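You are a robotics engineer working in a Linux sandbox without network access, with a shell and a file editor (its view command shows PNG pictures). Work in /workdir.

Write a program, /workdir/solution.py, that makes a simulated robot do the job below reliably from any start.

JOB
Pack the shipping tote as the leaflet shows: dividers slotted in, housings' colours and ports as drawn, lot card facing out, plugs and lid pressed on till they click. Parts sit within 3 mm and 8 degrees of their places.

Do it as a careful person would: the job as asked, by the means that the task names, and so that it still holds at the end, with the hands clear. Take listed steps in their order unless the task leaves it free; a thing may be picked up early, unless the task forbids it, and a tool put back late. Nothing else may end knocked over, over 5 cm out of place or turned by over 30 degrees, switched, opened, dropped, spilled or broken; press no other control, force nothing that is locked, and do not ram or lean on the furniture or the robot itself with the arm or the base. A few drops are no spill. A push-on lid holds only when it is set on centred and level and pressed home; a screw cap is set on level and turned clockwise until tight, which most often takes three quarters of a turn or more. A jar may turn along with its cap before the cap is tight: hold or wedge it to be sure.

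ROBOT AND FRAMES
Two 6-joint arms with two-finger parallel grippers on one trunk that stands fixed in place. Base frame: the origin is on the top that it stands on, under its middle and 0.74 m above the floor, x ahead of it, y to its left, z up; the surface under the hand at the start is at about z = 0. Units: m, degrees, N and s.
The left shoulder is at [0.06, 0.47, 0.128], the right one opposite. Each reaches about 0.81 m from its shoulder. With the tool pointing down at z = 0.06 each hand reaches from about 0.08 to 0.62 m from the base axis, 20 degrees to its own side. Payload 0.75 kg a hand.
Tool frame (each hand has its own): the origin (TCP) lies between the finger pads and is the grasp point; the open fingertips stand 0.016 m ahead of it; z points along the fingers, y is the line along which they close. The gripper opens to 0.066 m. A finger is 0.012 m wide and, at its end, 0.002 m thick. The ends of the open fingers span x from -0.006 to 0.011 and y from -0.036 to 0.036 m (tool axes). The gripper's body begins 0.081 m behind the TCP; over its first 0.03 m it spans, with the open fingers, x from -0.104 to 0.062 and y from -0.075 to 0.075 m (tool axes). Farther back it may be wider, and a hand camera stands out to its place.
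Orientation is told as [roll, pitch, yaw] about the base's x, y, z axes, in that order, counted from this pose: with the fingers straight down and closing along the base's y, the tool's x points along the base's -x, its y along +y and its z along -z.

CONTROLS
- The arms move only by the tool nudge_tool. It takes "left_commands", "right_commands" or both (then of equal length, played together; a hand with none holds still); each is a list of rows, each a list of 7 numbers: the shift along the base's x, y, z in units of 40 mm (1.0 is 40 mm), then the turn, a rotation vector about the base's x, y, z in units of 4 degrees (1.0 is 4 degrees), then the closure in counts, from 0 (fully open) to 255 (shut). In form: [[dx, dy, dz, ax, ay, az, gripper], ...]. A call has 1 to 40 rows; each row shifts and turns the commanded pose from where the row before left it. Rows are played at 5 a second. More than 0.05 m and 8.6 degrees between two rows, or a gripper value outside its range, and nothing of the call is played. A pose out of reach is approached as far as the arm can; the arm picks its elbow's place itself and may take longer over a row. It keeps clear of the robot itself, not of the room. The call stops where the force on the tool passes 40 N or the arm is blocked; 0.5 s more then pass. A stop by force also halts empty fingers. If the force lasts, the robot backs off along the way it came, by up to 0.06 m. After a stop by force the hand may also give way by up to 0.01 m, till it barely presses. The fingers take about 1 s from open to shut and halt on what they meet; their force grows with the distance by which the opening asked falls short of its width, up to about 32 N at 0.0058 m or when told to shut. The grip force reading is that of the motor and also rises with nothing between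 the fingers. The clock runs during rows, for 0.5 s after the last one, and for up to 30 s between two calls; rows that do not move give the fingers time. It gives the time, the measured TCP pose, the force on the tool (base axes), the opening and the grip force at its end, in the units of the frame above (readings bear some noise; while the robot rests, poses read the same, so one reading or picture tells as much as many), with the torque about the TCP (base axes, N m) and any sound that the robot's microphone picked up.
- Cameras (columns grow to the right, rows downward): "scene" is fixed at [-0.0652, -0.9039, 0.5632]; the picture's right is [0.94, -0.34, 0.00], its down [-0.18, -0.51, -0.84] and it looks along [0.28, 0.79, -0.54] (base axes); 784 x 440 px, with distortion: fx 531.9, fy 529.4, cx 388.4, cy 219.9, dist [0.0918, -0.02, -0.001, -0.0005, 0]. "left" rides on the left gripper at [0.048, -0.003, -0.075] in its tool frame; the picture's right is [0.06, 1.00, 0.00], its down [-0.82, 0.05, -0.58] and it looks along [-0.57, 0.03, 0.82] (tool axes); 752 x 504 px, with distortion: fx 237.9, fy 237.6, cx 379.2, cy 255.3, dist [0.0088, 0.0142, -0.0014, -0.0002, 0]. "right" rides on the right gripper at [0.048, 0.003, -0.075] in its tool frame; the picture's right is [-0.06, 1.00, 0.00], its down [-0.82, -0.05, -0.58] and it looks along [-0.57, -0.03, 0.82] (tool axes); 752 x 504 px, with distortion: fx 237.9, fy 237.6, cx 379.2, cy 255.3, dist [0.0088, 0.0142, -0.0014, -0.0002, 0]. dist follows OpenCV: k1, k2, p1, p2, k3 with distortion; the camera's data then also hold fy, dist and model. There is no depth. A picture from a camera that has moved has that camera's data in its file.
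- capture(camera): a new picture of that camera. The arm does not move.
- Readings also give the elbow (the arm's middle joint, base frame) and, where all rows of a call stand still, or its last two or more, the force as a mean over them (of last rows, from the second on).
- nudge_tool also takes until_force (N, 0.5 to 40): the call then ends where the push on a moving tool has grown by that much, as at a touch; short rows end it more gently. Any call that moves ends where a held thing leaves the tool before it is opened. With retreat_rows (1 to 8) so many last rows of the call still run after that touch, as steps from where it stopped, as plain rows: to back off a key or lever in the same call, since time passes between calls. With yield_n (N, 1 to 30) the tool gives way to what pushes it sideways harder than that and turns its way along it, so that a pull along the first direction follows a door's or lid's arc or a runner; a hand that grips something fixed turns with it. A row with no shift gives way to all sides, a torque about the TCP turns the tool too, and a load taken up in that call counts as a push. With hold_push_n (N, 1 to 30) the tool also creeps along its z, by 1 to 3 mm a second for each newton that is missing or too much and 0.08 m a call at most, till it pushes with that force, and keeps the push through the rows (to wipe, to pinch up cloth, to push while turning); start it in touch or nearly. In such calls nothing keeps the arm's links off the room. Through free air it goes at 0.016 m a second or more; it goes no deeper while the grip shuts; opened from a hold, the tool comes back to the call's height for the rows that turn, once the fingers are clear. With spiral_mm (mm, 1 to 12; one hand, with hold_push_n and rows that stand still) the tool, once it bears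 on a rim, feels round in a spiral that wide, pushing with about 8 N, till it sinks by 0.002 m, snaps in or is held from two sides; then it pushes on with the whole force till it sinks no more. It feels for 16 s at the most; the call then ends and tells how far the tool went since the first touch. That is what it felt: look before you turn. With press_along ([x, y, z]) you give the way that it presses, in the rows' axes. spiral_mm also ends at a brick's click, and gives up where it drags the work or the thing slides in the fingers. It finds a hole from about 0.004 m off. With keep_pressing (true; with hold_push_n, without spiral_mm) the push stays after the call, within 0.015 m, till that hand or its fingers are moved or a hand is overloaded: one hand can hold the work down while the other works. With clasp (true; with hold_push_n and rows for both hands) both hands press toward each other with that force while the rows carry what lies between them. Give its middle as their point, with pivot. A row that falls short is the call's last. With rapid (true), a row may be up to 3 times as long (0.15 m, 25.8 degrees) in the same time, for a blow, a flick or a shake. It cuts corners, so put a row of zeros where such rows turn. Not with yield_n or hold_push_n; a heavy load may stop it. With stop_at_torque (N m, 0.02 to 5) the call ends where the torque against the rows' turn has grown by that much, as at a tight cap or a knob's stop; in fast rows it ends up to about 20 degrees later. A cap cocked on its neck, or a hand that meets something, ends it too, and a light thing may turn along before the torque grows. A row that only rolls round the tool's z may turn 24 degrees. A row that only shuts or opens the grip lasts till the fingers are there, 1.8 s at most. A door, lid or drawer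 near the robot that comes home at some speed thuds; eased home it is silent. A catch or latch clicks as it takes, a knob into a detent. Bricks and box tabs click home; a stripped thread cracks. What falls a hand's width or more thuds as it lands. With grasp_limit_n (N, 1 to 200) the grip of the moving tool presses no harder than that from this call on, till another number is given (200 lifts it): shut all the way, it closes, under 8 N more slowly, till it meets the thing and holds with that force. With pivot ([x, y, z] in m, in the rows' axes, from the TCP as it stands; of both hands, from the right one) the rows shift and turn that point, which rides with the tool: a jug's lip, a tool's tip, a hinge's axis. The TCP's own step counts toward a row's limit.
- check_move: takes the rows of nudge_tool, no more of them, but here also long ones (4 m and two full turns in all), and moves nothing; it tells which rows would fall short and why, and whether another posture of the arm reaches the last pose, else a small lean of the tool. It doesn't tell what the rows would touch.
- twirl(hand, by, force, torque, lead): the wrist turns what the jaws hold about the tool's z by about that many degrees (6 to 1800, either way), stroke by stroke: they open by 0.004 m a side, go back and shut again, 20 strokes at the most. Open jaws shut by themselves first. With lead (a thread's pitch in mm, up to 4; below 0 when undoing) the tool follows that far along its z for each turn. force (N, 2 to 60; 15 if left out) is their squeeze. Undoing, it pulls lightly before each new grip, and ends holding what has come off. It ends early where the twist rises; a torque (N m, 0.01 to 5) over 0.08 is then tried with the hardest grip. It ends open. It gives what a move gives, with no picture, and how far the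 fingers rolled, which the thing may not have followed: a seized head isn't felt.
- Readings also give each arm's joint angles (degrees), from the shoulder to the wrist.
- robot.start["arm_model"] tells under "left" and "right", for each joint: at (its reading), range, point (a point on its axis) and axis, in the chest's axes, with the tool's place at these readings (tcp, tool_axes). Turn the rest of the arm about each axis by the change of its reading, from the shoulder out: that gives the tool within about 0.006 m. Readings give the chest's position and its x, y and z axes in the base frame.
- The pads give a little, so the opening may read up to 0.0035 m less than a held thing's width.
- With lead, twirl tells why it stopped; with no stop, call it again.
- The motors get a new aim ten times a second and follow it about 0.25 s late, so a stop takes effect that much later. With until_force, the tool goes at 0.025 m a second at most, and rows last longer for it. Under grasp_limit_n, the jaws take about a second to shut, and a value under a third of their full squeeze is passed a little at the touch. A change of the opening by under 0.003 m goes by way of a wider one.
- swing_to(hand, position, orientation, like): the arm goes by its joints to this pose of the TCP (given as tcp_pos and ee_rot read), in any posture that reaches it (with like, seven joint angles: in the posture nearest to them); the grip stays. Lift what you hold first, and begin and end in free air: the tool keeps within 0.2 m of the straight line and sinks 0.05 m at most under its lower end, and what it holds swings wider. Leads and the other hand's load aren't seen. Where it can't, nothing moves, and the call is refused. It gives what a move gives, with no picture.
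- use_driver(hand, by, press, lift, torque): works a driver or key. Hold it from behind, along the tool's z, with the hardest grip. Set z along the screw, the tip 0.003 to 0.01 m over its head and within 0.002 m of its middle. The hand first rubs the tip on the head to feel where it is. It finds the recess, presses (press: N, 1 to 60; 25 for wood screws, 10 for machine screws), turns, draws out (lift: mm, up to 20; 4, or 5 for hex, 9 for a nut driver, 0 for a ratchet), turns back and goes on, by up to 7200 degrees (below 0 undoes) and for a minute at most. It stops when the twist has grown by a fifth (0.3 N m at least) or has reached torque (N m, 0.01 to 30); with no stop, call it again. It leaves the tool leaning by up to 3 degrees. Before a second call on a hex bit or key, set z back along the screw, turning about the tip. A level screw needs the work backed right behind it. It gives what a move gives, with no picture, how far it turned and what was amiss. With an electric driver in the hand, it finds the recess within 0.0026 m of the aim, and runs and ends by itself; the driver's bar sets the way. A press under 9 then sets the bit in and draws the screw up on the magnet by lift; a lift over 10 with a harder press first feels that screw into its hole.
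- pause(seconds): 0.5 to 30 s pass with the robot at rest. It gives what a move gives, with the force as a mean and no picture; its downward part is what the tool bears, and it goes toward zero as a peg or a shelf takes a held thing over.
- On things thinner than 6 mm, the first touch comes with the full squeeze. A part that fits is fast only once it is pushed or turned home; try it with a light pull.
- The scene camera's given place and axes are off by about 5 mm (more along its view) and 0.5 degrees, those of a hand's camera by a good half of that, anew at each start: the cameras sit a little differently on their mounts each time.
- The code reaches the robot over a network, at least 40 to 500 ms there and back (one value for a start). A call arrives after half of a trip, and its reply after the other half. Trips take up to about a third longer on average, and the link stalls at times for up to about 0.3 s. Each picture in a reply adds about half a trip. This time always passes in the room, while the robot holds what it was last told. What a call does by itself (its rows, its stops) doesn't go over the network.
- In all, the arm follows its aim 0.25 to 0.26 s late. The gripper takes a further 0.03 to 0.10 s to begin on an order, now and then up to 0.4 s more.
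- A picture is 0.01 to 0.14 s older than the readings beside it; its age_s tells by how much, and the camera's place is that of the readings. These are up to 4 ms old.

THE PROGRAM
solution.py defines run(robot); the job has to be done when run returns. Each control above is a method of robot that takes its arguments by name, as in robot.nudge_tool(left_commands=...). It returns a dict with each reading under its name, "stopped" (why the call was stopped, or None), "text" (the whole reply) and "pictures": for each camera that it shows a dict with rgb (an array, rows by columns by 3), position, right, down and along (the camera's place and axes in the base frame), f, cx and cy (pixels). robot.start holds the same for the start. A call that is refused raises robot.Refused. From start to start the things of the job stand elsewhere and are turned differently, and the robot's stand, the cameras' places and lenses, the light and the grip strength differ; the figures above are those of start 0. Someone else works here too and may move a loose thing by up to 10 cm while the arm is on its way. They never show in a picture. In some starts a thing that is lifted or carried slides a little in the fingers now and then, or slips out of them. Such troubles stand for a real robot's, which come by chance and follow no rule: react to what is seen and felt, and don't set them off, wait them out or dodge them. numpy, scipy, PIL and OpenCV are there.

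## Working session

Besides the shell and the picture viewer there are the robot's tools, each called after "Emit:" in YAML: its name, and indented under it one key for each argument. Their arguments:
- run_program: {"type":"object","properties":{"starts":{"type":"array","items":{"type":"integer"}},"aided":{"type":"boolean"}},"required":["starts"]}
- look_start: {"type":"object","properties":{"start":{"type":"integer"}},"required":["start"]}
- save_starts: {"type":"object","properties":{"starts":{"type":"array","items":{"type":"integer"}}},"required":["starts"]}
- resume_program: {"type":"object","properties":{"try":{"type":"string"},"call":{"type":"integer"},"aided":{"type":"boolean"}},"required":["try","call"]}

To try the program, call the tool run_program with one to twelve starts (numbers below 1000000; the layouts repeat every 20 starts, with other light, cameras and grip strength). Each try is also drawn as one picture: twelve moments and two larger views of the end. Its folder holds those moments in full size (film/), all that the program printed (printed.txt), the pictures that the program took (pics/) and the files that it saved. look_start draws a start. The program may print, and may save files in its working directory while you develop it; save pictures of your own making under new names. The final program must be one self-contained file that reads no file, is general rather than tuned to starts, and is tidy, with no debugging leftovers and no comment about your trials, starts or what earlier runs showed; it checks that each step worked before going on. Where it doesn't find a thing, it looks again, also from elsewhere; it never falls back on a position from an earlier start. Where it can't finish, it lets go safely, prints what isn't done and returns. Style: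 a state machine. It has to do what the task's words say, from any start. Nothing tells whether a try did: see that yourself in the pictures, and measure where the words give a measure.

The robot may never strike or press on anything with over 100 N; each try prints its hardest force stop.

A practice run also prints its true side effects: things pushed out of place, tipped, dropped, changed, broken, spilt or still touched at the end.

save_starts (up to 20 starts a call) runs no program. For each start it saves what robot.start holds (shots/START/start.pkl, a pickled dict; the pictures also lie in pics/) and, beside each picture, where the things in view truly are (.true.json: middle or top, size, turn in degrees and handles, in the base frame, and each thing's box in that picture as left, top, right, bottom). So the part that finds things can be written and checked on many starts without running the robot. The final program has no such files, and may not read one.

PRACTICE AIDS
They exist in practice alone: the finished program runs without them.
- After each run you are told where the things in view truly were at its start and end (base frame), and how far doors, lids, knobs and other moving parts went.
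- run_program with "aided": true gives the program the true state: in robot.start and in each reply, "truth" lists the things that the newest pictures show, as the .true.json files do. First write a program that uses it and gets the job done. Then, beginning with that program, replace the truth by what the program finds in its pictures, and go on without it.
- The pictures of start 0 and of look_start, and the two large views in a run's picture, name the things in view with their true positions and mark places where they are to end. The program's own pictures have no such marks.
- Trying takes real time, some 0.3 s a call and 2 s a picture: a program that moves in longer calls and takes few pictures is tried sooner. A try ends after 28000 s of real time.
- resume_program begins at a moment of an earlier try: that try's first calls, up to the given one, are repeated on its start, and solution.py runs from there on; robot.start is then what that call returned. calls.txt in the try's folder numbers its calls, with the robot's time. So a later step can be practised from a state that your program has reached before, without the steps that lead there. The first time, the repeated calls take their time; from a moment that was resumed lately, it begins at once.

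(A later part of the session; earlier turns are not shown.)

View /workdir/v/m.png

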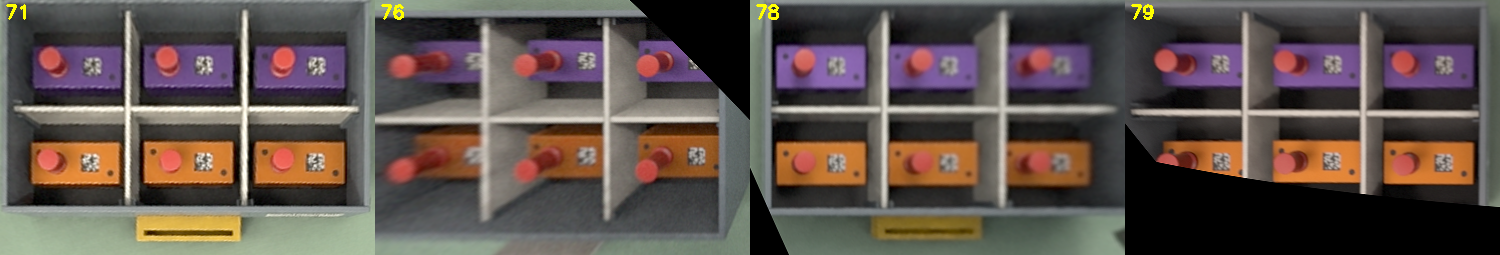

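```bash
cd /workdir && python3 - <<'EOF'
from ed import *
p='/workdir/dev/final.py'
cut(p,'        o,pp=(np.median','        if not fit.good(.75,120)','''        for h in finger_hulls(WIDEST): v.cover(apply(tool,h),8)
        if v.shows(v.project(apply(g,TOTE.body.skeleton()))).mean()<.6 or (v.classes&BLUE>0).mean()>.08: continue
        into=adjoint(inverse(g)@v.pose);d=spread(3,1)+into@spread(6,3)@into.T
        fit=max((v.fit(TOTE.edges,g,d,[(None,s) for s in TOTE.solids],v.search(TOTE.body,NEUTRAL|PURPLE|ORANGE|RED|WOOD,g,d,rim,10)) for rim in(.008,.02)),key=lambda f:f.share)
''')
sub(p,'for run in sys.argv[1:]:\n','for a in sys.argv[1:]:\n    run,t=a.split(":");x,y,w=map(float,t.split(","));g=standing(x*MM,y*MM,w*DEG)@shift(y=.0089)\n',
'''T=fit.pose;hs=holder_side(v,T)
        if hs is not None: T=hs''','T=fit.pose;hs=holder_side(v,T)','<6: continue','<5: continue','k=(hs is not None,unit(apply(inverse(T),v.eye))[2]*fit.share)','k=(sum(s>.5 for s in seen),unit(apply(inverse(T),v.eye))[2]*v.shows(v.project(apply(T,TOTE.body.skeleton()))).mean())',
'        if sum(s>.5','        if sum(s>.5','if nv>=4','if nv>=3')
EOF
rm -f v/m.png; time python3 dev/final.py 040_start70:257,54,-69 040_start71:314,67,-100 040_start72:151,39,-96 040_start73:270,13,114 040_start74:197,9,-169 040_start75:285,66,-107 040_start76:214,84,78 040_start77:276,71,-81 040_start78:235,33,44 040_start79:325,39,-89; python3 - <<'EOF'
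import sys;sys.path.insert(0,'/workdir/dev')
from rp import *
for s in range(50,70):
    L=recs('0%d_start%d'%(37+(s>=60),s));T={}
    for n,l in list(enumerate(L))[::-1]:
        for t in l[2].get('truth',[]):
            if 'holder' in t['name']: T[t['name'][:4]]=(n,t['centre'][:2],t['yaw'])
    print(s%20,T.get('plug'))
EOF
```

```text
040_start70 views 2 long d 1/1 0.7mm 0deg | short  2/2 0.8mm 1deg | purple 3/3 1.3mm 0deg | orange 3/3 1.5mm 0deg | plug 6/6 1.3mm 0deg |
040_start71 views 3 long d 1/1 1.4mm 0deg | short  2/2 1.0mm 0deg | purple 3/3 1.2mm 0deg | orange 3/3 1.4mm 0deg | plug 5/6 2.4mm 0deg |
040_start72 views 3 long d 1/1 1.4mm 1deg | short  2/2 1.3mm 2deg | purple 3/3 1.3mm 1deg | orange 3/3 0.6mm 0deg | plug 6/6 1.4mm 0deg |
040_start73 views 2 long d 1/1 0.8mm 0deg | short  2/2 0.5mm 1deg | purple 3/3 1.0mm 0deg | orange 3/3 0.8mm 0deg | plug 6/6 1.2mm 0deg |
040_start74 views 2 long d 1/1 0.6mm 0deg | short  2/2 0.8mm 1deg | purple 3/3 1.3mm 0deg | orange 3/3 2.5mm 1deg | plug 6/6 1.3mm 0deg |
040_start75 views 3 long d 1/1 0.7mm 0deg | short  2/2 0.8mm 1deg | purple 3/3 1.1mm 0deg | orange 3/3 1.2mm 0deg | plug 6/6 1.3mm 0deg |
040_start76 views 3 long d 1/1 1.1mm 0deg | short  2/2 0.3mm 1deg | purple 3/3 1.0mm 1deg | orange 3/3 1.4mm 0deg | plug 6/6 1.0mm 0deg |
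040_start77 views 3 long d 1/1 0.3mm 0deg | short  2/2 0.3mm 0deg | purple 3/3 1.0mm 0deg | orange 3/3 0.9mm 0deg | plug 6/6 1.0mm 0deg |
040_start78 views 3 long d 1/1 0.3mm 0deg | short  2/2 0.3mm 0deg | purple 3/3 1.3mm 0deg | orange 3/3 1.0mm 0deg | plug 5/6 1.7mm 0deg |
040_start79 views 1 long d 1/1 0.8mm 0deg | short  1/2 0.3mm 0deg | purple 3/3 1.1mm 0deg | orange 3/3 1.5mm 0deg | plug 5/6 1.6mm 0deg |
10 None
11 None
12 None
13 None
14 None
15 (146, [0.358, -0.38], -90.0)
16 None
17 None
18 None
19 None
0 None
1 None
2 None
3 None
4 None
5 None
6 None
7 None
8 (549, [0.358, -0.38], -90.0)
9 None
real	1m1.393s
user	0m59.455s
sys	0m0.740s
```

View /workdir/v/m.png

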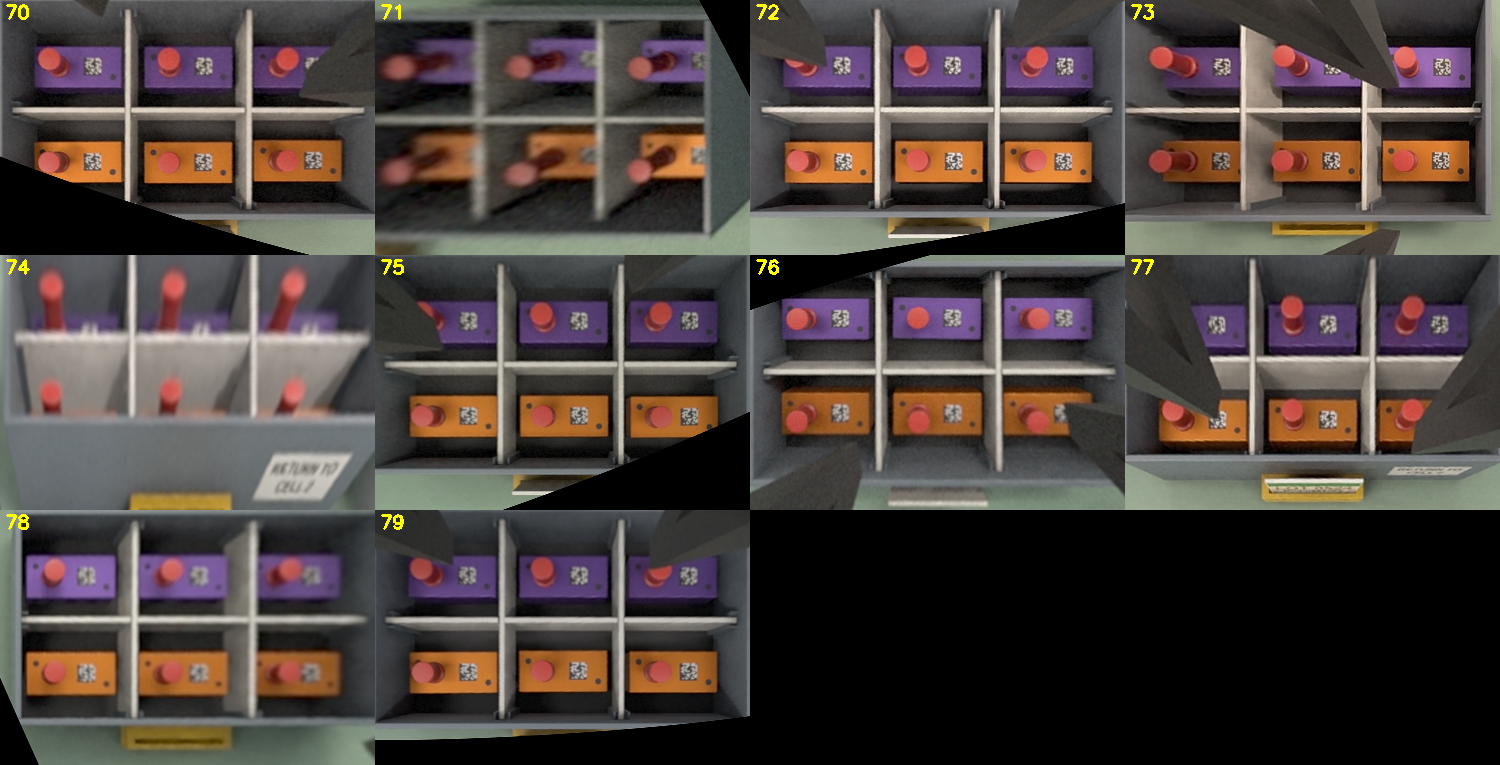

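```bash
cd /workdir && md5sum solution.py && ls runs/040_start73 runs/040_start73/film && cat runs/040_start73/printed.txt
```

```text
8abaa712ae3d33c99e2b4310252a2789  solution.py
runs/040_start73:
calls.txt
film
film.png
pics
printed.txt
solution.py

runs/040_start73/film:
00_0s.png
01_41s.png
02_80s.png
03_107s.png
04_153s.png
05_216s.png
06_300s.png
07_414s.png
08_573s.png
09_677s.png
10_792s.png
11_924s.png
The tote is packed.
```

Emit:
look_start:
  start: 73

```text
time_s: 0.0
left_tcp_pos: [0.2877, 0.0189, 0.2166]
left_ee_rot: [0.9, 0.5, -0.2]
left_wrist_force: [-0.5, -0.3, -0.2]
left_wrist_torque: [0.01, -0.02, 0.01]
left_width: 0.066
left_grip_force: 0.1
left_joint angles: [63.2, 34.3, 0.0, 41.4, 0.0, 105.3, 63.0]
left_elbow: [0.1579, 0.275, 0.3419]
right_tcp_pos: [0.35, -0.372, 0.2808]
right_ee_rot: [-0.4, 0.7, 0.2]
right_wrist_force: [0.6, -0.2, 0.7]
right_wrist_torque: [-0.01, 0.04, 0.02]
right_width: 0.066
right_grip_force: 0.0
right_joint angles: [18.8, -8.9, 0.0, 90.0, -0.1, 99.7, 18.5]
right_elbow: [0.072, -0.4661, 0.4339]
chest position: [-0.0001, -0.0, 0.1281]
chest axes: [[1.0, 0.0004, 0.0], [-0.0004, 1.0, 0.0], [0.0, 0.0, 1.0]]
pictures: runs/041_start73/pics/000_scene.png, runs/041_start73/pics/000_right.png, runs/041_start73/pics/000_left.png
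```

View /workdir/runs/041_start73/pics/000_scene.png

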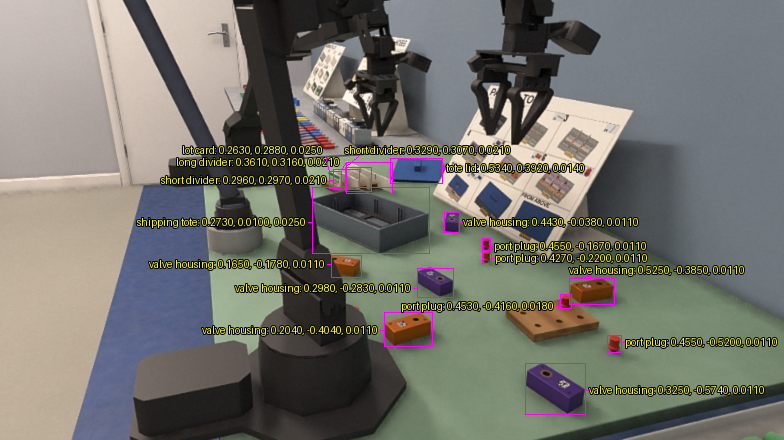

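View /workdir/runs/040_start73/film.png

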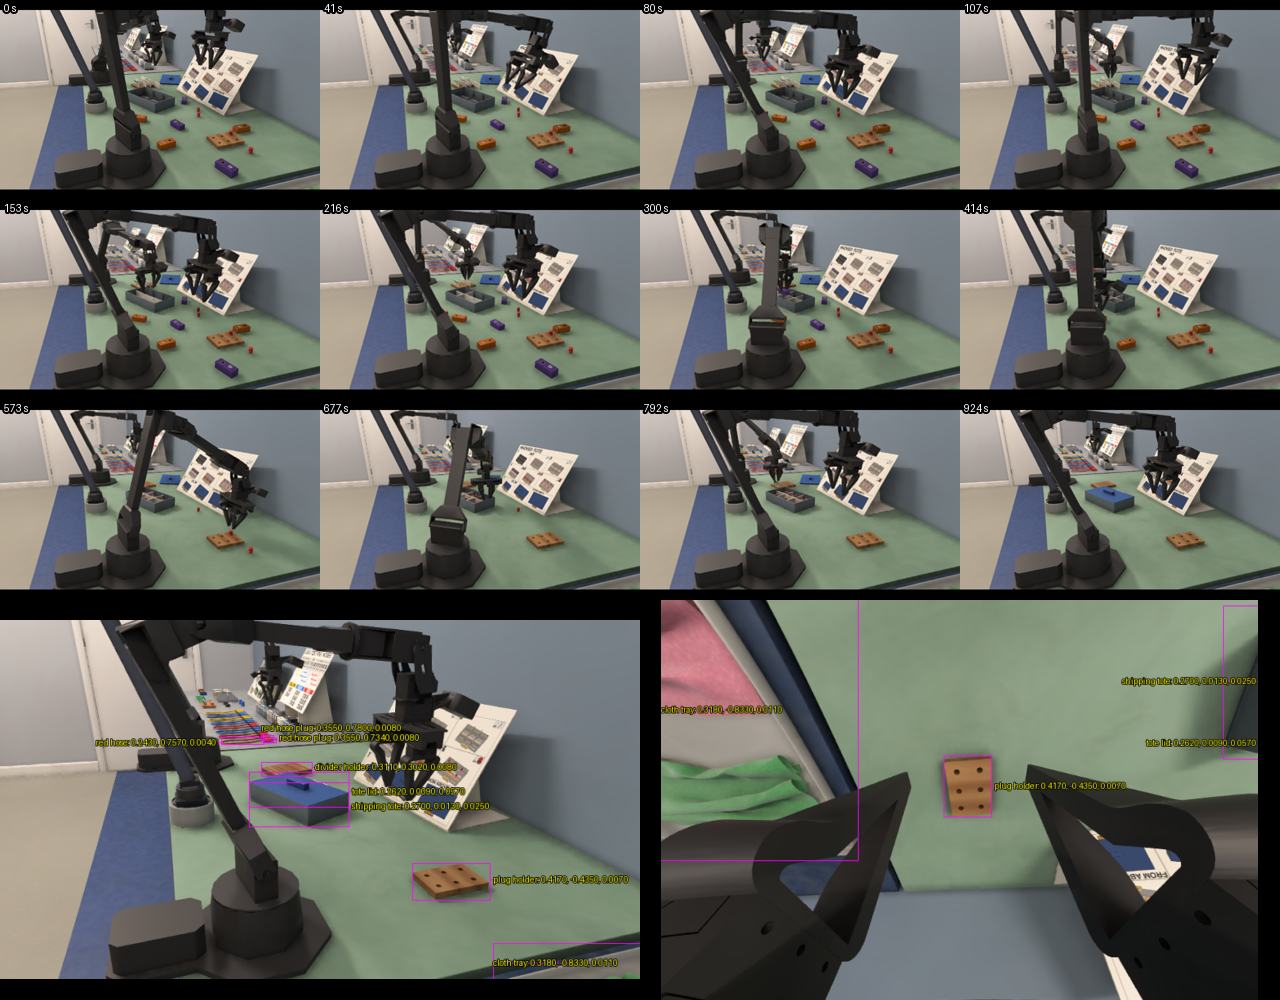

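Emit:
save_starts:
  starts: [70,71,72,73,74,75,76,77,78,79]

```text
shots/70: start.pkl, pics/000_scene.true.json, pics/000_right.true.json, pics/000_left.true.json
shots/71: start.pkl, pics/000_scene.true.json, pics/000_right.true.json, pics/000_left.true.json
shots/72: start.pkl, pics/000_scene.true.json, pics/000_right.true.json, pics/000_left.true.json
shots/73: start.pkl, pics/000_scene.true.json, pics/000_right.true.json, pics/000_left.true.json
shots/74: start.pkl, pics/000_scene.true.json, pics/000_right.true.json, pics/000_left.true.json
shots/75: start.pkl, pics/000_scene.true.json, pics/000_right.true.json, pics/000_left.true.json
shots/76: start.pkl, pics/000_scene.true.json, pics/000_right.true.json, pics/000_left.true.json
shots/77: start.pkl, pics/000_scene.true.json, pics/000_right.true.json, pics/000_left.true.json
shots/78: start.pkl, pics/000_scene.true.json, pics/000_right.true.json, pics/000_left.true.json
shots/79: start.pkl, pics/000_scene.true.json, pics/000_right.true.json, pics/000_left.true.json
```

```bash
cd /workdir && md5sum solution.py && python3 - <<'E'
import json,glob
for s in range(70,80):
    seen={}
    for f in glob.glob(f'shots/{s}/pics/*.true.json'):
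        d=json.load(open(f))
        items=d if isinstance(d,list) else d.get('things',d)
        for t in items:
            if isinstance(t,dict) and ('holder' in t.get('name','') or 'shipping' in t.get('name','')):
                seen[t['name']]={k:v for k,v in t.items() if k in('middle','top','turn','turn_deg')}
    print(s,seen)
E
python3 - <<'E'
from PIL import Image
a=Image.open('/workdir/runs/040_start73/film/00_0s.png'); b=Image.open('/workdir/runs/040_start73/film/11_924s.png')
print(a.size,b.size)
w,h=a.size
box=(int(w*.58),int(h*.58),int(w*.85),int(h*.85))
m=Image.new('RGB',(1280,360))
m.paste(a.crop(box).resize((640,360),Image.LANCZOS),(0,0)); m.paste(b.crop(box).resize((640,360),Image.LANCZOS),(640,0))
m.save('/workdir/v/holder73.png')
E
```

```text
8abaa712ae3d33c99e2b4310252a2789  solution.py
70 {'shipping tote': {}}
71 {'shipping tote': {}}
72 {'shipping tote': {}}
73 {'shipping tote': {}}
74 {'shipping tote': {}}
75 {'shipping tote': {}}
76 {'shipping tote': {}}
77 {'shipping tote': {}}
78 {'shipping tote': {}}
79 {'shipping tote': {}}
(640, 400) (640, 400)
```

View /workdir/v/holder73.png

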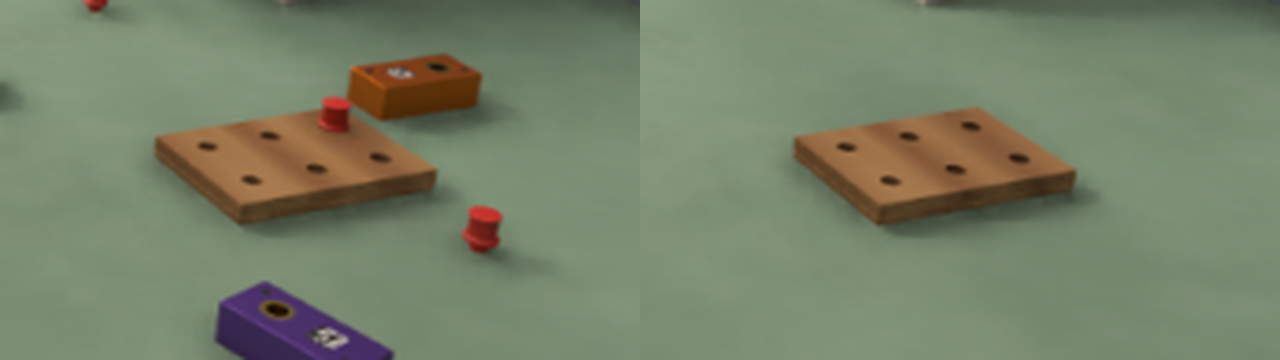

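Emit:
run_program:
  starts: [80,81,82,83,84,85,86,87,88,89]

```text
start 80: the program ran to its end; ended at 1064 s after 688 calls; force stops 0; side effects: none; picture: runs/043_start80/film.png
truly, at the start (base frame, m): shipping tote middle [0.234, 0.033, 0.025], turned -97.0 degrees; long divider middle [0.235, 0.339, 0.021], turned -86.0 degrees; short divider middle [0.201, 0.336, 0.021], turned -86.0 degrees; short divider middle [0.167, 0.334, 0.021], turned -86.0 degrees; lot card middle [0.133, 0.331, 0.025], turned -86.0 degrees; valve housing middle [0.399, 0.081, 0.011], turned 151.0 degrees; valve housing middle [0.183, -0.396, 0.011], turned -156.0 degrees; valve housing middle [0.362, -0.169, 0.011], turned -44.0 degrees; valve housing middle [0.217, -0.501, 0.011], turned 100.0 degrees; valve housing middle [0.386, -0.016, 0.011], turned -40.0 degrees; valve housing middle [0.241, -0.197, 0.011], turned -161.0 degrees; port plug middle [0.09, -0.103, 0.011], turned -152.0 degrees; port plug middle [0.297, -0.277, 0.011], turned -121.0 degrees; port plug middle [0.401, -0.343, 0.011], turned 80.0 degrees; port plug middle [0.42, -0.124, 0.011], turned 31.0 degrees; port plug middle [0.419, -0.451, 0.011], turned 146.0 degrees
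truly, at the end (base frame, m): shipping tote middle [0.235, 0.033, 0.025], turned -96.0 degrees; lot card middle [0.164, 0.039, 0.028], turned -96.0 degrees; tote lid middle [0.244, 0.032, 0.057], turned 84.0 degrees; plug holder middle [0.308, -0.38, 0.007], turned -90.0 degrees; divider holder middle [0.183, 0.335, 0.008], turned -86.0 degrees; cloth tray middle [0.268, -0.783, 0.011], turned -90.0 degrees; green pane cloth middle [0.375, -0.782, 0.012], its own corners [[0.308, -0.649, 0.005], [0.289, -0.911, 0.005], [0.459, -0.911, 0.005], [0.45, -0.655, 0.005]], 43% lying open; pink lens cloth middle [0.146, -0.783, 0.01], its own corners [[0.057, -0.642, 0.005], [0.09, -0.921, 0.005], [0.181, -0.924, 0.005], [0.236, -0.645, 0.005]], 53% lying open
set_down: the purple housing has turned in the fingers
insert: the lot card does not go in
insert: the lot card has turned in the fingers
The tote is packed.

start 81: the program ran to its end; ended at 1500 s after 847 calls; force stops 0; side effects: none; picture: runs/043_start81/film.png
truly, at the start (base frame, m): shipping tote middle [0.285, 0.075, 0.025], turned 120.0 degrees; long divider middle [0.239, 0.353, 0.021], turned -58.0 degrees; short divider middle [0.21, 0.335, 0.021], turned -58.0 degrees; short divider middle [0.181, 0.317, 0.021], turned -58.0 degrees; lot card middle [0.152, 0.3, 0.025], turned -58.0 degrees; valve housing middle [0.147, -0.336, 0.011], turned -109.0 degrees; valve housing middle [0.258, -0.46, 0.011], turned -168.0 degrees; valve housing middle [0.332, -0.288, 0.011], turned -168.0 degrees; valve housing middle [0.54, -0.326, 0.011], turned 138.0 degrees; valve housing middle [0.079, -0.143, 0.011], turned 71.0 degrees; valve housing middle [0.1, -0.055, 0.011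], turned 137.0 degrees; port plug middle [0.31, -0.181, 0.011], turned 31.0 degrees; port plug middle [0.243, -0.103, 0.011], turned 13.0 degrees; port plug middle [0.417, -0.152, 0.011], turned 85.0 degrees; port plug middle [0.294, -0.131, 0.011], turned -138.0 degrees; port plug middle [0.142, -0.252, 0.011], turned 169.0 degrees
truly, at the end (base frame, m): shipping tote middle [0.282, 0.075, 0.025], turned 120.0 degrees; lot card middle [0.344, 0.109, 0.028], turned 120.0 degrees; tote lid middle [0.275, 0.071, 0.057], turned -60.0 degrees; plug holder middle [0.308, -0.38, 0.007], turned -90.0 degrees; divider holder middle [0.194, 0.325, 0.008], turned -58.0 degrees; cloth tray middle [0.268, -0.783, 0.011], turned -90.0 degrees; green pane cloth middle [0.375, -0.782, 0.012], its own corners [[0.308, -0.649, 0.005], [0.289, -0.911, 0.005], [0.459, -0.911, 0.005], [0.45, -0.655, 0.005]], 43% lying open; pink lens cloth middle [0.146, -0.783, 0.01], its own corners [[0.057, -0.642, 0.005], [0.09, -0.921, 0.005], [0.181, -0.924, 0.005], [0.236, -0.645, 0.005]], 53% lying open
pick: the orange housing slipped out of the fingers
insert: the orange housing slipped out of the fingers
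pick: the orange housing slipped out of the fingers
pick: the orange housing slipped out of the fingers
insert: the plug has turned in the fingers
The tote is packed.

start 82: the program ran to its end; ended at 906 s after 598 calls; force stops 0; side effects: none; picture: runs/043_start82/film.png
truly, at the start (base frame, m): shipping tote middle [0.341, 0.058, 0.025], turned -84.0 degrees; long divider middle [0.365, 0.378, 0.021], turned -83.0 degrees; short divider middle [0.332, 0.374, 0.021], turned -83.0 degrees; short divider middle [0.298, 0.37, 0.021], turned -83.0 degrees; lot card middle [0.264, 0.366, 0.025], turned -83.0 degrees; valve housing middle [0.366, -0.139, 0.011], turned 147.0 degrees; valve housing middle [0.494, -0.281, 0.011], turned -122.0 degrees; valve housing middle [0.475, -0.018, 0.011], turned 53.0 degrees; valve housing middle [0.383, -0.501, 0.011], turned -82.0 degrees; valve housing middle [0.253, -0.245, 0.011], turned -49.0 degrees; valve housing middle [0.417, -0.284, 0.011], turned -175.0 degrees; port plug middle [0.354, -0.259, 0.011], turned 77.0 degrees; port plug middle [0.199, -0.059, 0.011], turned -173.0 degrees; port plug middle [0.544, -0.358, 0.011], turned 132.0 degrees; port plug middle [0.315, -0.204, 0.011], turned -28.0 degrees; port plug middle [0.295, -0.136, 0.011], turned -32.0 degrees
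truly, at the end (base frame, m): shipping tote middle [0.342, 0.057, 0.025], turned -83.0 degrees; lot card middle [0.271, 0.048, 0.028], turned -83.0 degrees; tote lid middle [0.35, 0.058, 0.057], turned -83.0 degrees; divider holder middle [0.317, 0.372, 0.008], turned -84.0 degrees; plug holder middle [0.358, -0.38, 0.007], turned -90.0 degrees; cloth tray middle [0.318, -0.783, 0.011], turned -90.0 degrees; pink lens cloth middle [0.196, -0.783, 0.01], its own corners [[0.107, -0.642, 0.005], [0.141, -0.921, 0.005], [0.232, -0.924, 0.005], [0.286, -0.645, 0.005]], 53% lying open; green pane cloth middle [0.425, -0.782, 0.012], its own corners [[0.358, -0.649, 0.005], [0.339, -0.911, 0.005], [0.509, -0.911, 0.005], [0.5, -0.655, 0.005]], 43% lying open; red hose middle [0.243, 0.807, 0.004]
insert: the lot card has turned in the fingers
The tote is packed.

start 83: the program ran to its end; ended at 1130 s after 666 calls; force stops 0; side effects: none; picture: runs/043_start83/film.png
truly, at the start (base frame, m): shipping tote middle [0.31, 0.083, 0.025], turned -89.0 degrees; long divider middle [0.28, 0.337, 0.021], turned -115.0 degrees; short divider middle [0.249, 0.352, 0.021], turned -115.0 degrees; short divider middle [0.218, 0.366, 0.021], turned -115.0 degrees; lot card middle [0.188, 0.381, 0.025], turned -115.0 degrees; valve housing middle [0.113, -0.035, 0.011], turned 127.0 degrees; valve housing middle [0.496, -0.469, 0.011], turned 58.0 degrees; valve housing middle [0.346, -0.153, 0.011], turned 9.0 degrees; valve housing middle [0.155, -0.343, 0.011], turned 141.0 degrees; valve housing middle [0.454, 0.01, 0.011], turned -103.0 degrees; valve housing middle [0.154, -0.138, 0.011], turned 91.0 degrees; port plug middle [0.297,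 -0.241, 0.011], turned 78.0 degrees; port plug middle [0.486, -0.178, 0.011], turned 64.0 degrees; port plug middle [0.378, -0.212, 0.011], turned 129.0 degrees; port plug middle [0.326, -0.077, 0.011], turned -138.0 degrees; port plug middle [0.381, -0.299, 0.011], turned -93.0 degrees
truly, at the end (base frame, m): shipping tote middle [0.311, 0.078, 0.025], turned -89.0 degrees; lot card middle [0.239, 0.077, 0.028], turned -89.0 degrees; tote lid middle [0.319, 0.078, 0.057], turned -89.0 degrees; plug holder middle [0.358, -0.38, 0.007], turned -90.0 degrees; divider holder middle [0.229, 0.361, 0.008], turned -115.0 degrees; cloth tray middle [0.318, -0.783, 0.011], turned -90.0 degrees; red hose plug middle [0.355, 0.784, 0.008], turned -90.0 degrees; pink lens cloth middle [0.196, -0.783, 0.01], its own corners [[0.107, -0.642, 0.005], [0.14, -0.921, 0.005], [0.231, -0.924, 0.005], [0.286, -0.645, 0.005]], 53% lying open; green pane cloth middle [0.425, -0.782, 0.012], its own corners [[0.358, -0.649, 0.005], [0.339, -0.911, 0.005], [0.509, -0.911, 0.005], [0.5, -0.655, 0.005]], 43% lying open; red hose middle [0.244, 0.807, 0.004]; red hose plug middle [0.355, 0.83, 0.008], turned -90.0 degrees
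pick: the lid slipped out of the fingers
The tote is packed.

start 84: the program ran to its end; ended at 923 s after 606 calls; force stops 1, the hardest at 40 N; side effects: none; picture: runs/043_start84/film.png
truly, at the start (base frame, m): shipping tote middle [0.316, 0.008, 0.025], turned 77.0 degrees; long divider middle [0.31, 0.307, 0.021], turned -104.0 degrees; short divider middle [0.277, 0.316, 0.021], turned -104.0 degrees; short divider middle [0.244, 0.324, 0.021], turned -104.0 degrees; lot card middle [0.211, 0.333, 0.025], turned -104.0 degrees; valve housing middle [0.284, -0.229, 0.011], turned -70.0 degrees; valve housing middle [0.029, -0.319, 0.011], turned 176.0 degrees; valve housing middle [0.346, -0.214, 0.011], turned 104.0 degrees; valve housing middle [0.329, -0.331, 0.011], turned -10.0 degrees; valve housing middle [0.1, -0.163, 0.011], turned -155.0 degrees; valve housing middle [0.54, -0.484, 0.011], turned -105.0 degrees; port plug middle [0.179, -0.219, 0.011], turned 175.0 degrees; port plug middle [0.162, -0.07, 0.011], turned -32.0 degrees; port plug middle [0.396, -0.321, 0.011], turned 37.0 degrees; port plug middle [0.465, -0.461, 0.011], turned -122.0 degrees; port plug middle [0.104, -0.027, 0.011], turned 20.0 degrees
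truly, at the end (base frame, m): shipping tote middle [0.311, 0.008, 0.025], turned 77.0 degrees; lot card middle [0.381, -0.008, 0.028], turned 76.0 degrees; tote lid middle [0.303, 0.01, 0.057], turned -103.0 degrees; plug holder middle [0.308, -0.43, 0.007], turned -90.0 degrees; divider holder middle [0.258, 0.32, 0.008], turned -105.0 degrees; red hose plug middle [0.305, 0.734, 0.008], turned -90.0 degrees; red hose middle [0.194, 0.757, 0.004]; red hose plug middle [0.305, 0.78, 0.008], turned -90.0 degrees; cloth tray middle [0.268, -0.833, 0.011], turned -90.0 degrees
The lot card is not in its place.
The tote is packed.

start 85: the program ran to its end; ended at 953 s after 622 calls; force stops 0; side effects: none; picture: runs/043_start85/film.png
truly, at the start (base frame, m): shipping tote middle [0.282, 0.068, 0.025], turned 94.0 degrees; long divider middle [0.254, 0.35, 0.021], turned -72.0 degrees; short divider middle [0.222, 0.34, 0.021], turned -72.0 degrees; short divider middle [0.19, 0.33, 0.021], turned -72.0 degrees; lot card middle [0.157, 0.319, 0.025], turned -72.0 degrees; valve housing middle [0.227, -0.259, 0.011], turned -20.0 degrees; valve housing middle [0.167, -0.129, 0.011], turned 59.0 degrees; valve housing middle [0.118, -0.244, 0.011], turned 35.0 degrees; valve housing middle [0.141, 0.104, 0.011], turned 105.0 degrees; valve housing middle [0.242, -0.125, 0.011], turned 79.0 degrees; valve housing middle [0.053, -0.162, 0.011], turned 23.0 degrees; port plug middle [0.195, -0.189, 0.011], turned 175.0 degrees; port plug middle [0.498, -0.382, 0.011], turned -166.0 degrees; port plug middle [0.11, -0.345, 0.011], turned -2.0 degrees; port plug middle [0.454, -0.353, 0.011], turned -64.0 degrees; port plug middle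 [0.338, -0.243, 0.011], turned -156.0 degrees
truly, at the end (base frame, m): shipping tote middle [0.28, 0.064, 0.025], turned 95.0 degrees; lot card middle [0.352, 0.069, 0.028], turned 95.0 degrees; tote lid middle [0.272, 0.063, 0.057], turned -85.0 degrees; plug holder middle [0.258, -0.38, 0.007], turned -90.0 degrees; divider holder middle [0.205, 0.335, 0.008], turned -72.0 degrees; green pane cloth middle [0.325, -0.782, 0.012], its own corners [[0.258, -0.649, 0.005], [0.239, -0.911, 0.005], [0.409, -0.911, 0.005], [0.4, -0.655, 0.005]], 43% lying open; shipping tote leaflet middle [0.506, -0.098, 0.133], turned -85.0 degrees; red hose plug middle [0.255, 0.784, 0.008], turned -90.0 degrees; cloth tray middle [0.218, -0.783, 0.011], turned -90.0 degrees; red hose plug middle [0.255, 0.83, 0.008], turned -90.0 degrees
insert: the purple housing slipped out of the fingers
pick: the orange housing slipped out of the fingers
insert: the plug slipped out of the fingers
The tote is packed.

start 86: the program ran to its end; ended at 932 s after 573 calls; force stops 0; side effects: none; picture: runs/043_start86/film.png
truly, at the start (base frame, m): shipping tote middle [0.268, 0.027, 0.025], turned -102.0 degrees; long divider middle [0.217, 0.311, 0.021], turned -76.0 degrees; short divider middle [0.184, 0.303, 0.021], turned -76.0 degrees; short divider middle [0.151, 0.294, 0.021], turned -76.0 degrees; lot card middle [0.118, 0.286, 0.025], turned -76.0 degrees; valve housing middle [0.417, -0.008, 0.011], turned 47.0 degrees; valve housing middle [0.265, -0.252, 0.011], turned -11.0 degrees; valve housing middle [0.323, -0.181, 0.011], turned 48.0 degrees; valve housing middle [0.242, -0.32, 0.011], turned -82.0 degrees; valve housing middle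 [0.099, -0.096, 0.011], turned 60.0 degrees; valve housing middle [0.078, -0.184, 0.011], turned -138.0 degrees; port plug middle [0.292, -0.541, 0.011], turned -174.0 degrees; port plug middle [0.422, -0.186, 0.011], turned 43.0 degrees; port plug middle [0.519, -0.313, 0.011], turned -13.0 degrees; port plug middle [0.15, -0.14, 0.011], turned 2.0 degrees; port plug middle [0.323, -0.351, 0.011], turned -30.0 degrees
truly, at the end (base frame, m): shipping tote middle [0.265, 0.025, 0.025], turned -101.0 degrees; lot card middle [0.195, 0.038, 0.028], turned -101.0 degrees; tote lid middle [0.273, 0.023, 0.057], turned -101.0 degrees; plug holder middle [0.308, -0.43, 0.007], turned -90.0 degrees; divider holder middle [0.167, 0.298, 0.008], turned -76.0 degrees; red hose plug middle [0.305, 0.734, 0.008], turned -90.0 degrees; red hose middle [0.193, 0.757, 0.004]; red hose plug middle [0.305, 0.78, 0.008], turned -90.0 degrees
The tote is packed.

start 87: the program ran to its end; ended at 1168 s after 637 calls; force stops 0; side effects: none; picture: runs/043_start87/film.png
truly, at the start (base frame, m): shipping tote middle [0.21, 0.102, 0.025], turned 104.0 degrees; long divider middle [0.344, 0.37, 0.021], turned -79.0 degrees; short divider middle [0.311, 0.363, 0.021], turned -79.0 degrees; short divider middle [0.278, 0.356, 0.021], turned -79.0 degrees; lot card middle [0.244, 0.35, 0.025], turned -79.0 degrees; valve housing middle [0.107, -0.19, 0.011], turned 70.0 degrees; valve housing middle [0.318, -0.225, 0.011], turned 66.0 degrees; valve housing middle [0.314, -0.086, 0.011], turned 98.0 degrees; valve housing middle [0.206, -0.222, 0.011], turned 81.0 degrees; valve housing middle [0.416, -0.123, 0.011], turned 154.0 degrees; valve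 housing middle [0.523, -0.281, 0.011], turned 96.0 degrees; port plug middle [0.195, -0.126, 0.011], turned 32.0 degrees; port plug middle [0.459, -0.382, 0.011], turned 57.0 degrees; port plug middle [0.183, -0.392, 0.011], turned 129.0 degrees; port plug middle [0.339, -0.53, 0.011], turned -23.0 degrees; port plug middle [0.377, -0.299, 0.011], turned 60.0 degrees
truly, at the end (base frame, m): shipping tote middle [0.209, 0.096, 0.025], turned 104.0 degrees; lot card middle [0.279, 0.112, 0.028], turned 104.0 degrees; tote lid middle [0.201, 0.094, 0.057], turned -76.0 degrees; divider holder middle [0.291, 0.36, 0.008], turned -78.0 degrees; plug holder middle [0.358, -0.38, 0.007], turned -90.0 degrees; cloth tray middle [0.318, -0.783, 0.011], turned -90.0 degrees; red hose plug middle [0.355, 0.784, 0.008], turned -90.0 degrees; pink lens cloth middle [0.196, -0.783, 0.01], its own corners [[0.107, -0.642, 0.005], [0.141, -0.921, 0.005], [0.232, -0.924, 0.005], [0.286, -0.645, 0.005]], 53% lying open; green pane cloth middle [0.425, -0.782, 0.012], its own corners [[0.358, -0.649, 0.005], [0.339, -0.911, 0.005], [0.509, -0.911, 0.005], [0.5, -0.655, 0.005]], 43% lying open; red hose middle [0.243, 0.807, 0.004]
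insert: the long divider has turned in the fingers
pick: the right arm was stopped: it fell short
pick: the right arm was stopped: it fell short
pick: the right arm was stopped: it fell short
The tote is packed.

start 88: the program ran to its end; ended at 1116 s after 722 calls; force stops 0; side effects: none; picture: runs/043_start88/film.png
truly, at the start (base frame, m): shipping tote middle [0.267, 0.075, 0.025], turned 90.0 degrees; long divider middle [0.246, 0.328, 0.021], turned -65.0 degrees; short divider middle [0.216, 0.313, 0.021], turned -65.0 degrees; short divider middle [0.185, 0.299, 0.021], turned -65.0 degrees; lot card middle [0.154, 0.285, 0.025], turned -65.0 degrees; valve housing middle [0.445, 0.082, 0.011], turned 152.0 degrees; valve housing middle [0.395, -0.085, 0.011], turned 157.0 degrees; valve housing middle [0.258, -0.15, 0.011], turned 53.0 degrees; valve housing middle [0.395, -0.528, 0.011], turned 21.0 degrees; valve housing middle [0.359, -0.252, 0.011], turned -158.0 degrees; valve housing middle [0.462, -0.291, 0.011], turned 174.0 degrees; port plug middle [0.227, -0.415, 0.011], turned -25.0 degrees; port plug middle [0.229, -0.502, 0.011], turned 163.0 degrees; port plug middle [0.222, -0.306, 0.011], turned 67.0 degrees; port plug middle [0.267, -0.306, 0.011], turned 78.0 degrees; port plug middle [0.387, -0.455, 0.011], turned 64.0 degrees
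truly, at the end (base frame, m): shipping tote middle [0.266, 0.077, 0.025], turned 90.0 degrees; lot card middle [0.337, 0.078, 0.028], turned 90.0 degrees; tote lid middle [0.257, 0.077, 0.057], turned -90.0 degrees; plug holder middle [0.358, -0.38, 0.007], turned -90.0 degrees; divider holder middle [0.201, 0.306, 0.008], turned -65.0 degrees; cloth tray middle [0.318, -0.783, 0.011], turned -90.0 degrees; pink lens cloth middle [0.196, -0.783, 0.01], its own corners [[0.107, -0.642, 0.005], [0.141, -0.921, 0.005], [0.232, -0.924, 0.005], [0.286, -0.645, 0.005]], 53% lying open; green pane cloth middle [0.425, -0.782, 0.012], its own corners [[0.358, -0.649, 0.005], [0.339, -0.911, 0.005], [0.509, -0.911, 0.005], [0.5, -0.655, 0.005]], 43% lying open
insert: the plug slipped out of the fingers
set_down: there is no way for the right hand
The tote is packed.

start 89: the program ran to its end; ended at 1079 s after 714 calls; force stops 1, the hardest at 40 N; side effects: none; picture: runs/043_start89/film.png
truly, at the start (base frame, m): shipping tote middle [0.277, 0.057, 0.025], turned -95.0 degrees; long divider middle [0.3, 0.314, 0.021], turned -52.0 degrees; short divider middle [0.273, 0.293, 0.021], turned -52.0 degrees; short divider middle [0.247, 0.272, 0.021], turned -52.0 degrees; lot card middle [0.22, 0.251, 0.025], turned -52.0 degrees; valve housing middle [0.201, -0.465, 0.011], turned -86.0 degrees; valve housing middle [0.517, -0.428, 0.011], turned 124.0 degrees; valve housing middle [0.547, -0.309, 0.011], turned -61.0 degrees; valve housing middle [0.332, -0.121, 0.011], turned -172.0 degrees; valve housing middle [0.428, -0.229, 0.011], turned -97.0 degrees; valve housing middle [0.23, -0.322, 0.011], turned -101.0 degrees; port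 plug middle [0.3, -0.476, 0.011], turned -120.0 degrees; port plug middle [0.467, -0.142, 0.011], turned 48.0 degrees; port plug middle [0.252, -0.247, 0.011], turned -74.0 degrees; port plug middle [0.617, -0.27, 0.011], turned -146.0 degrees; port plug middle [0.484, -0.094, 0.011], turned -105.0 degrees
truly, at the end (base frame, m): shipping tote middle [0.276, 0.052, 0.025], turned -95.0 degrees; long divider middle [0.285, 0.051, 0.025], turned -95.0 degrees; short divider middle [0.281, 0.014, 0.025], turned -5.0 degrees; short divider middle [0.289, 0.09, 0.025], turned -5.0 degrees; lot card middle [0.219, 0.251, 0.025], turned -52.0 degrees; valve housing middle [0.324, 0.125, 0.015], turned -95.0 degrees; valve housing middle [0.31, -0.028, 0.015], turned -95.0 degrees; valve housing middle [0.317, 0.048, 0.015], turned -95.0 degrees; valve housing middle [0.259, 0.13, 0.015], turned -95.0 degrees; valve housing middle [0.252, 0.054, 0.015], turned -95.0 degrees; valve housing middle [0.246, -0.022, 0.015], turned -95.0 degrees; port plug middle [0.247, -0.009, 0.031], turned -32.0 degrees; port plug middle [0.253, 0.067, 0.03], turned 63.0 degrees; port plug middle [0.318, 0.061, 0.03], turned -66.0 degrees; port plug middle [0.738, -0.249, 0.007], turned -79.0 degrees; port plug middle [0.26, 0.142, 0.031], turned -67.0 degrees
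pick: the plug slipped out of the fingers
drag: the right arm was stopped: stopped in row 17 (right hand): the arm was blocked (hand on something outside); the commanded pose is now the measured one
drag: the right arm was stopped: stopped in row 16 (right hand): the force on the tool passed its limit at 40 N (the readings are from after the stop); the commanded pose is now the measured one
No plug is to be found.
Not done: plug, lot card, lid
```

View /workdir/runs/043_start89/film.png

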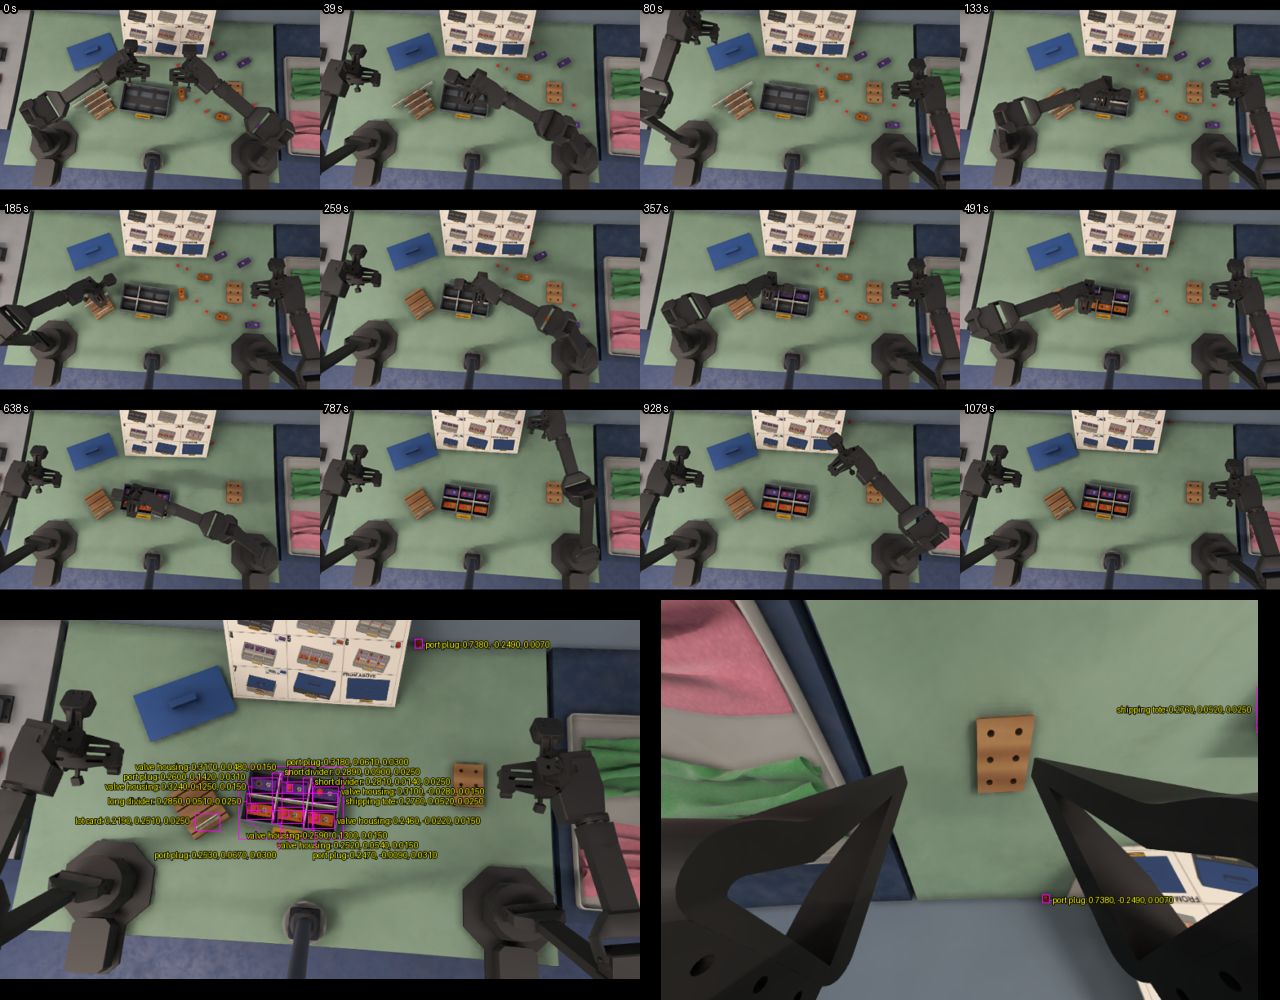

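```bash
cd /workdir && rm -f v/m.png && python3 dev/final.py 043_start80:235,33,-96 043_start81:282,75,120 043_start82:342,57,-83 043_start83:311,78,-89 043_start84:311,8,77 043_start85:280,64,95 043_start86:265,25,-101 043_start87:209,96,104 043_start88:266,77,90 2>&1 | tail -80
```

```text
043_start80 views 3 long d 1/1 0.8mm 0deg | short  2/2 0.7mm 0deg | purple 3/3 0.7mm 0deg | orange 3/3 2.1mm 0deg | plug 6/6 0.8mm 0deg |
043_start81 views 2 long d 1/1 1.1mm 0deg | short  2/2 0.5mm 0deg | purple 3/3 1.1mm 0deg | orange 3/3 1.7mm 0deg | plug 6/6 0.9mm 0deg |
043_start82 views 2 long d 1/1 0.4mm 0deg | short  2/2 1.0mm 1deg | purple 3/3 0.6mm 1deg | orange 3/3 1.2mm 0deg | plug 6/6 1.2mm 0deg |
043_start83 views 3 long d 1/1 0.9mm 0deg | short  2/2 0.8mm 0deg | purple 3/3 1.0mm 0deg | orange 3/3 1.0mm 0deg | plug 6/6 1.1mm 0deg |
043_start84 views 3 long d 1/1 0.4mm 0deg | short  2/2 0.5mm 0deg | purple 3/3 0.7mm 0deg | orange 3/3 0.8mm 0deg | plug 6/6 1.0mm 0deg |
043_start85 views 1 long d 0/1 0.0mm 0deg | short  0/2 0.0mm 0deg | purple 2/3 0.9mm 0deg | orange 2/3 2.2mm 1deg | plug 6/6 2.7mm 0deg |
043_start86 views 1 long d 1/1 0.2mm 0deg | short  2/2 1.4mm 2deg | purple 3/3 1.6mm 0deg | orange 3/3 1.6mm 0deg | plug 5/6 1.7mm 0deg |
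043_start87 views 3 long d 1/1 1.0mm 0deg | short  2/2 0.7mm 0deg | purple 3/3 1.8mm 0deg | orange 3/3 0.7mm 0deg | plug 6/6 1.5mm 0deg |
043_start88 views 3 long d 1/1 0.9mm 0deg | short  2/2 0.6mm 1deg | purple 3/3 0.7mm 0deg | orange 3/3 0.8mm 0deg | plug 6/6 1.2mm 0deg |
```

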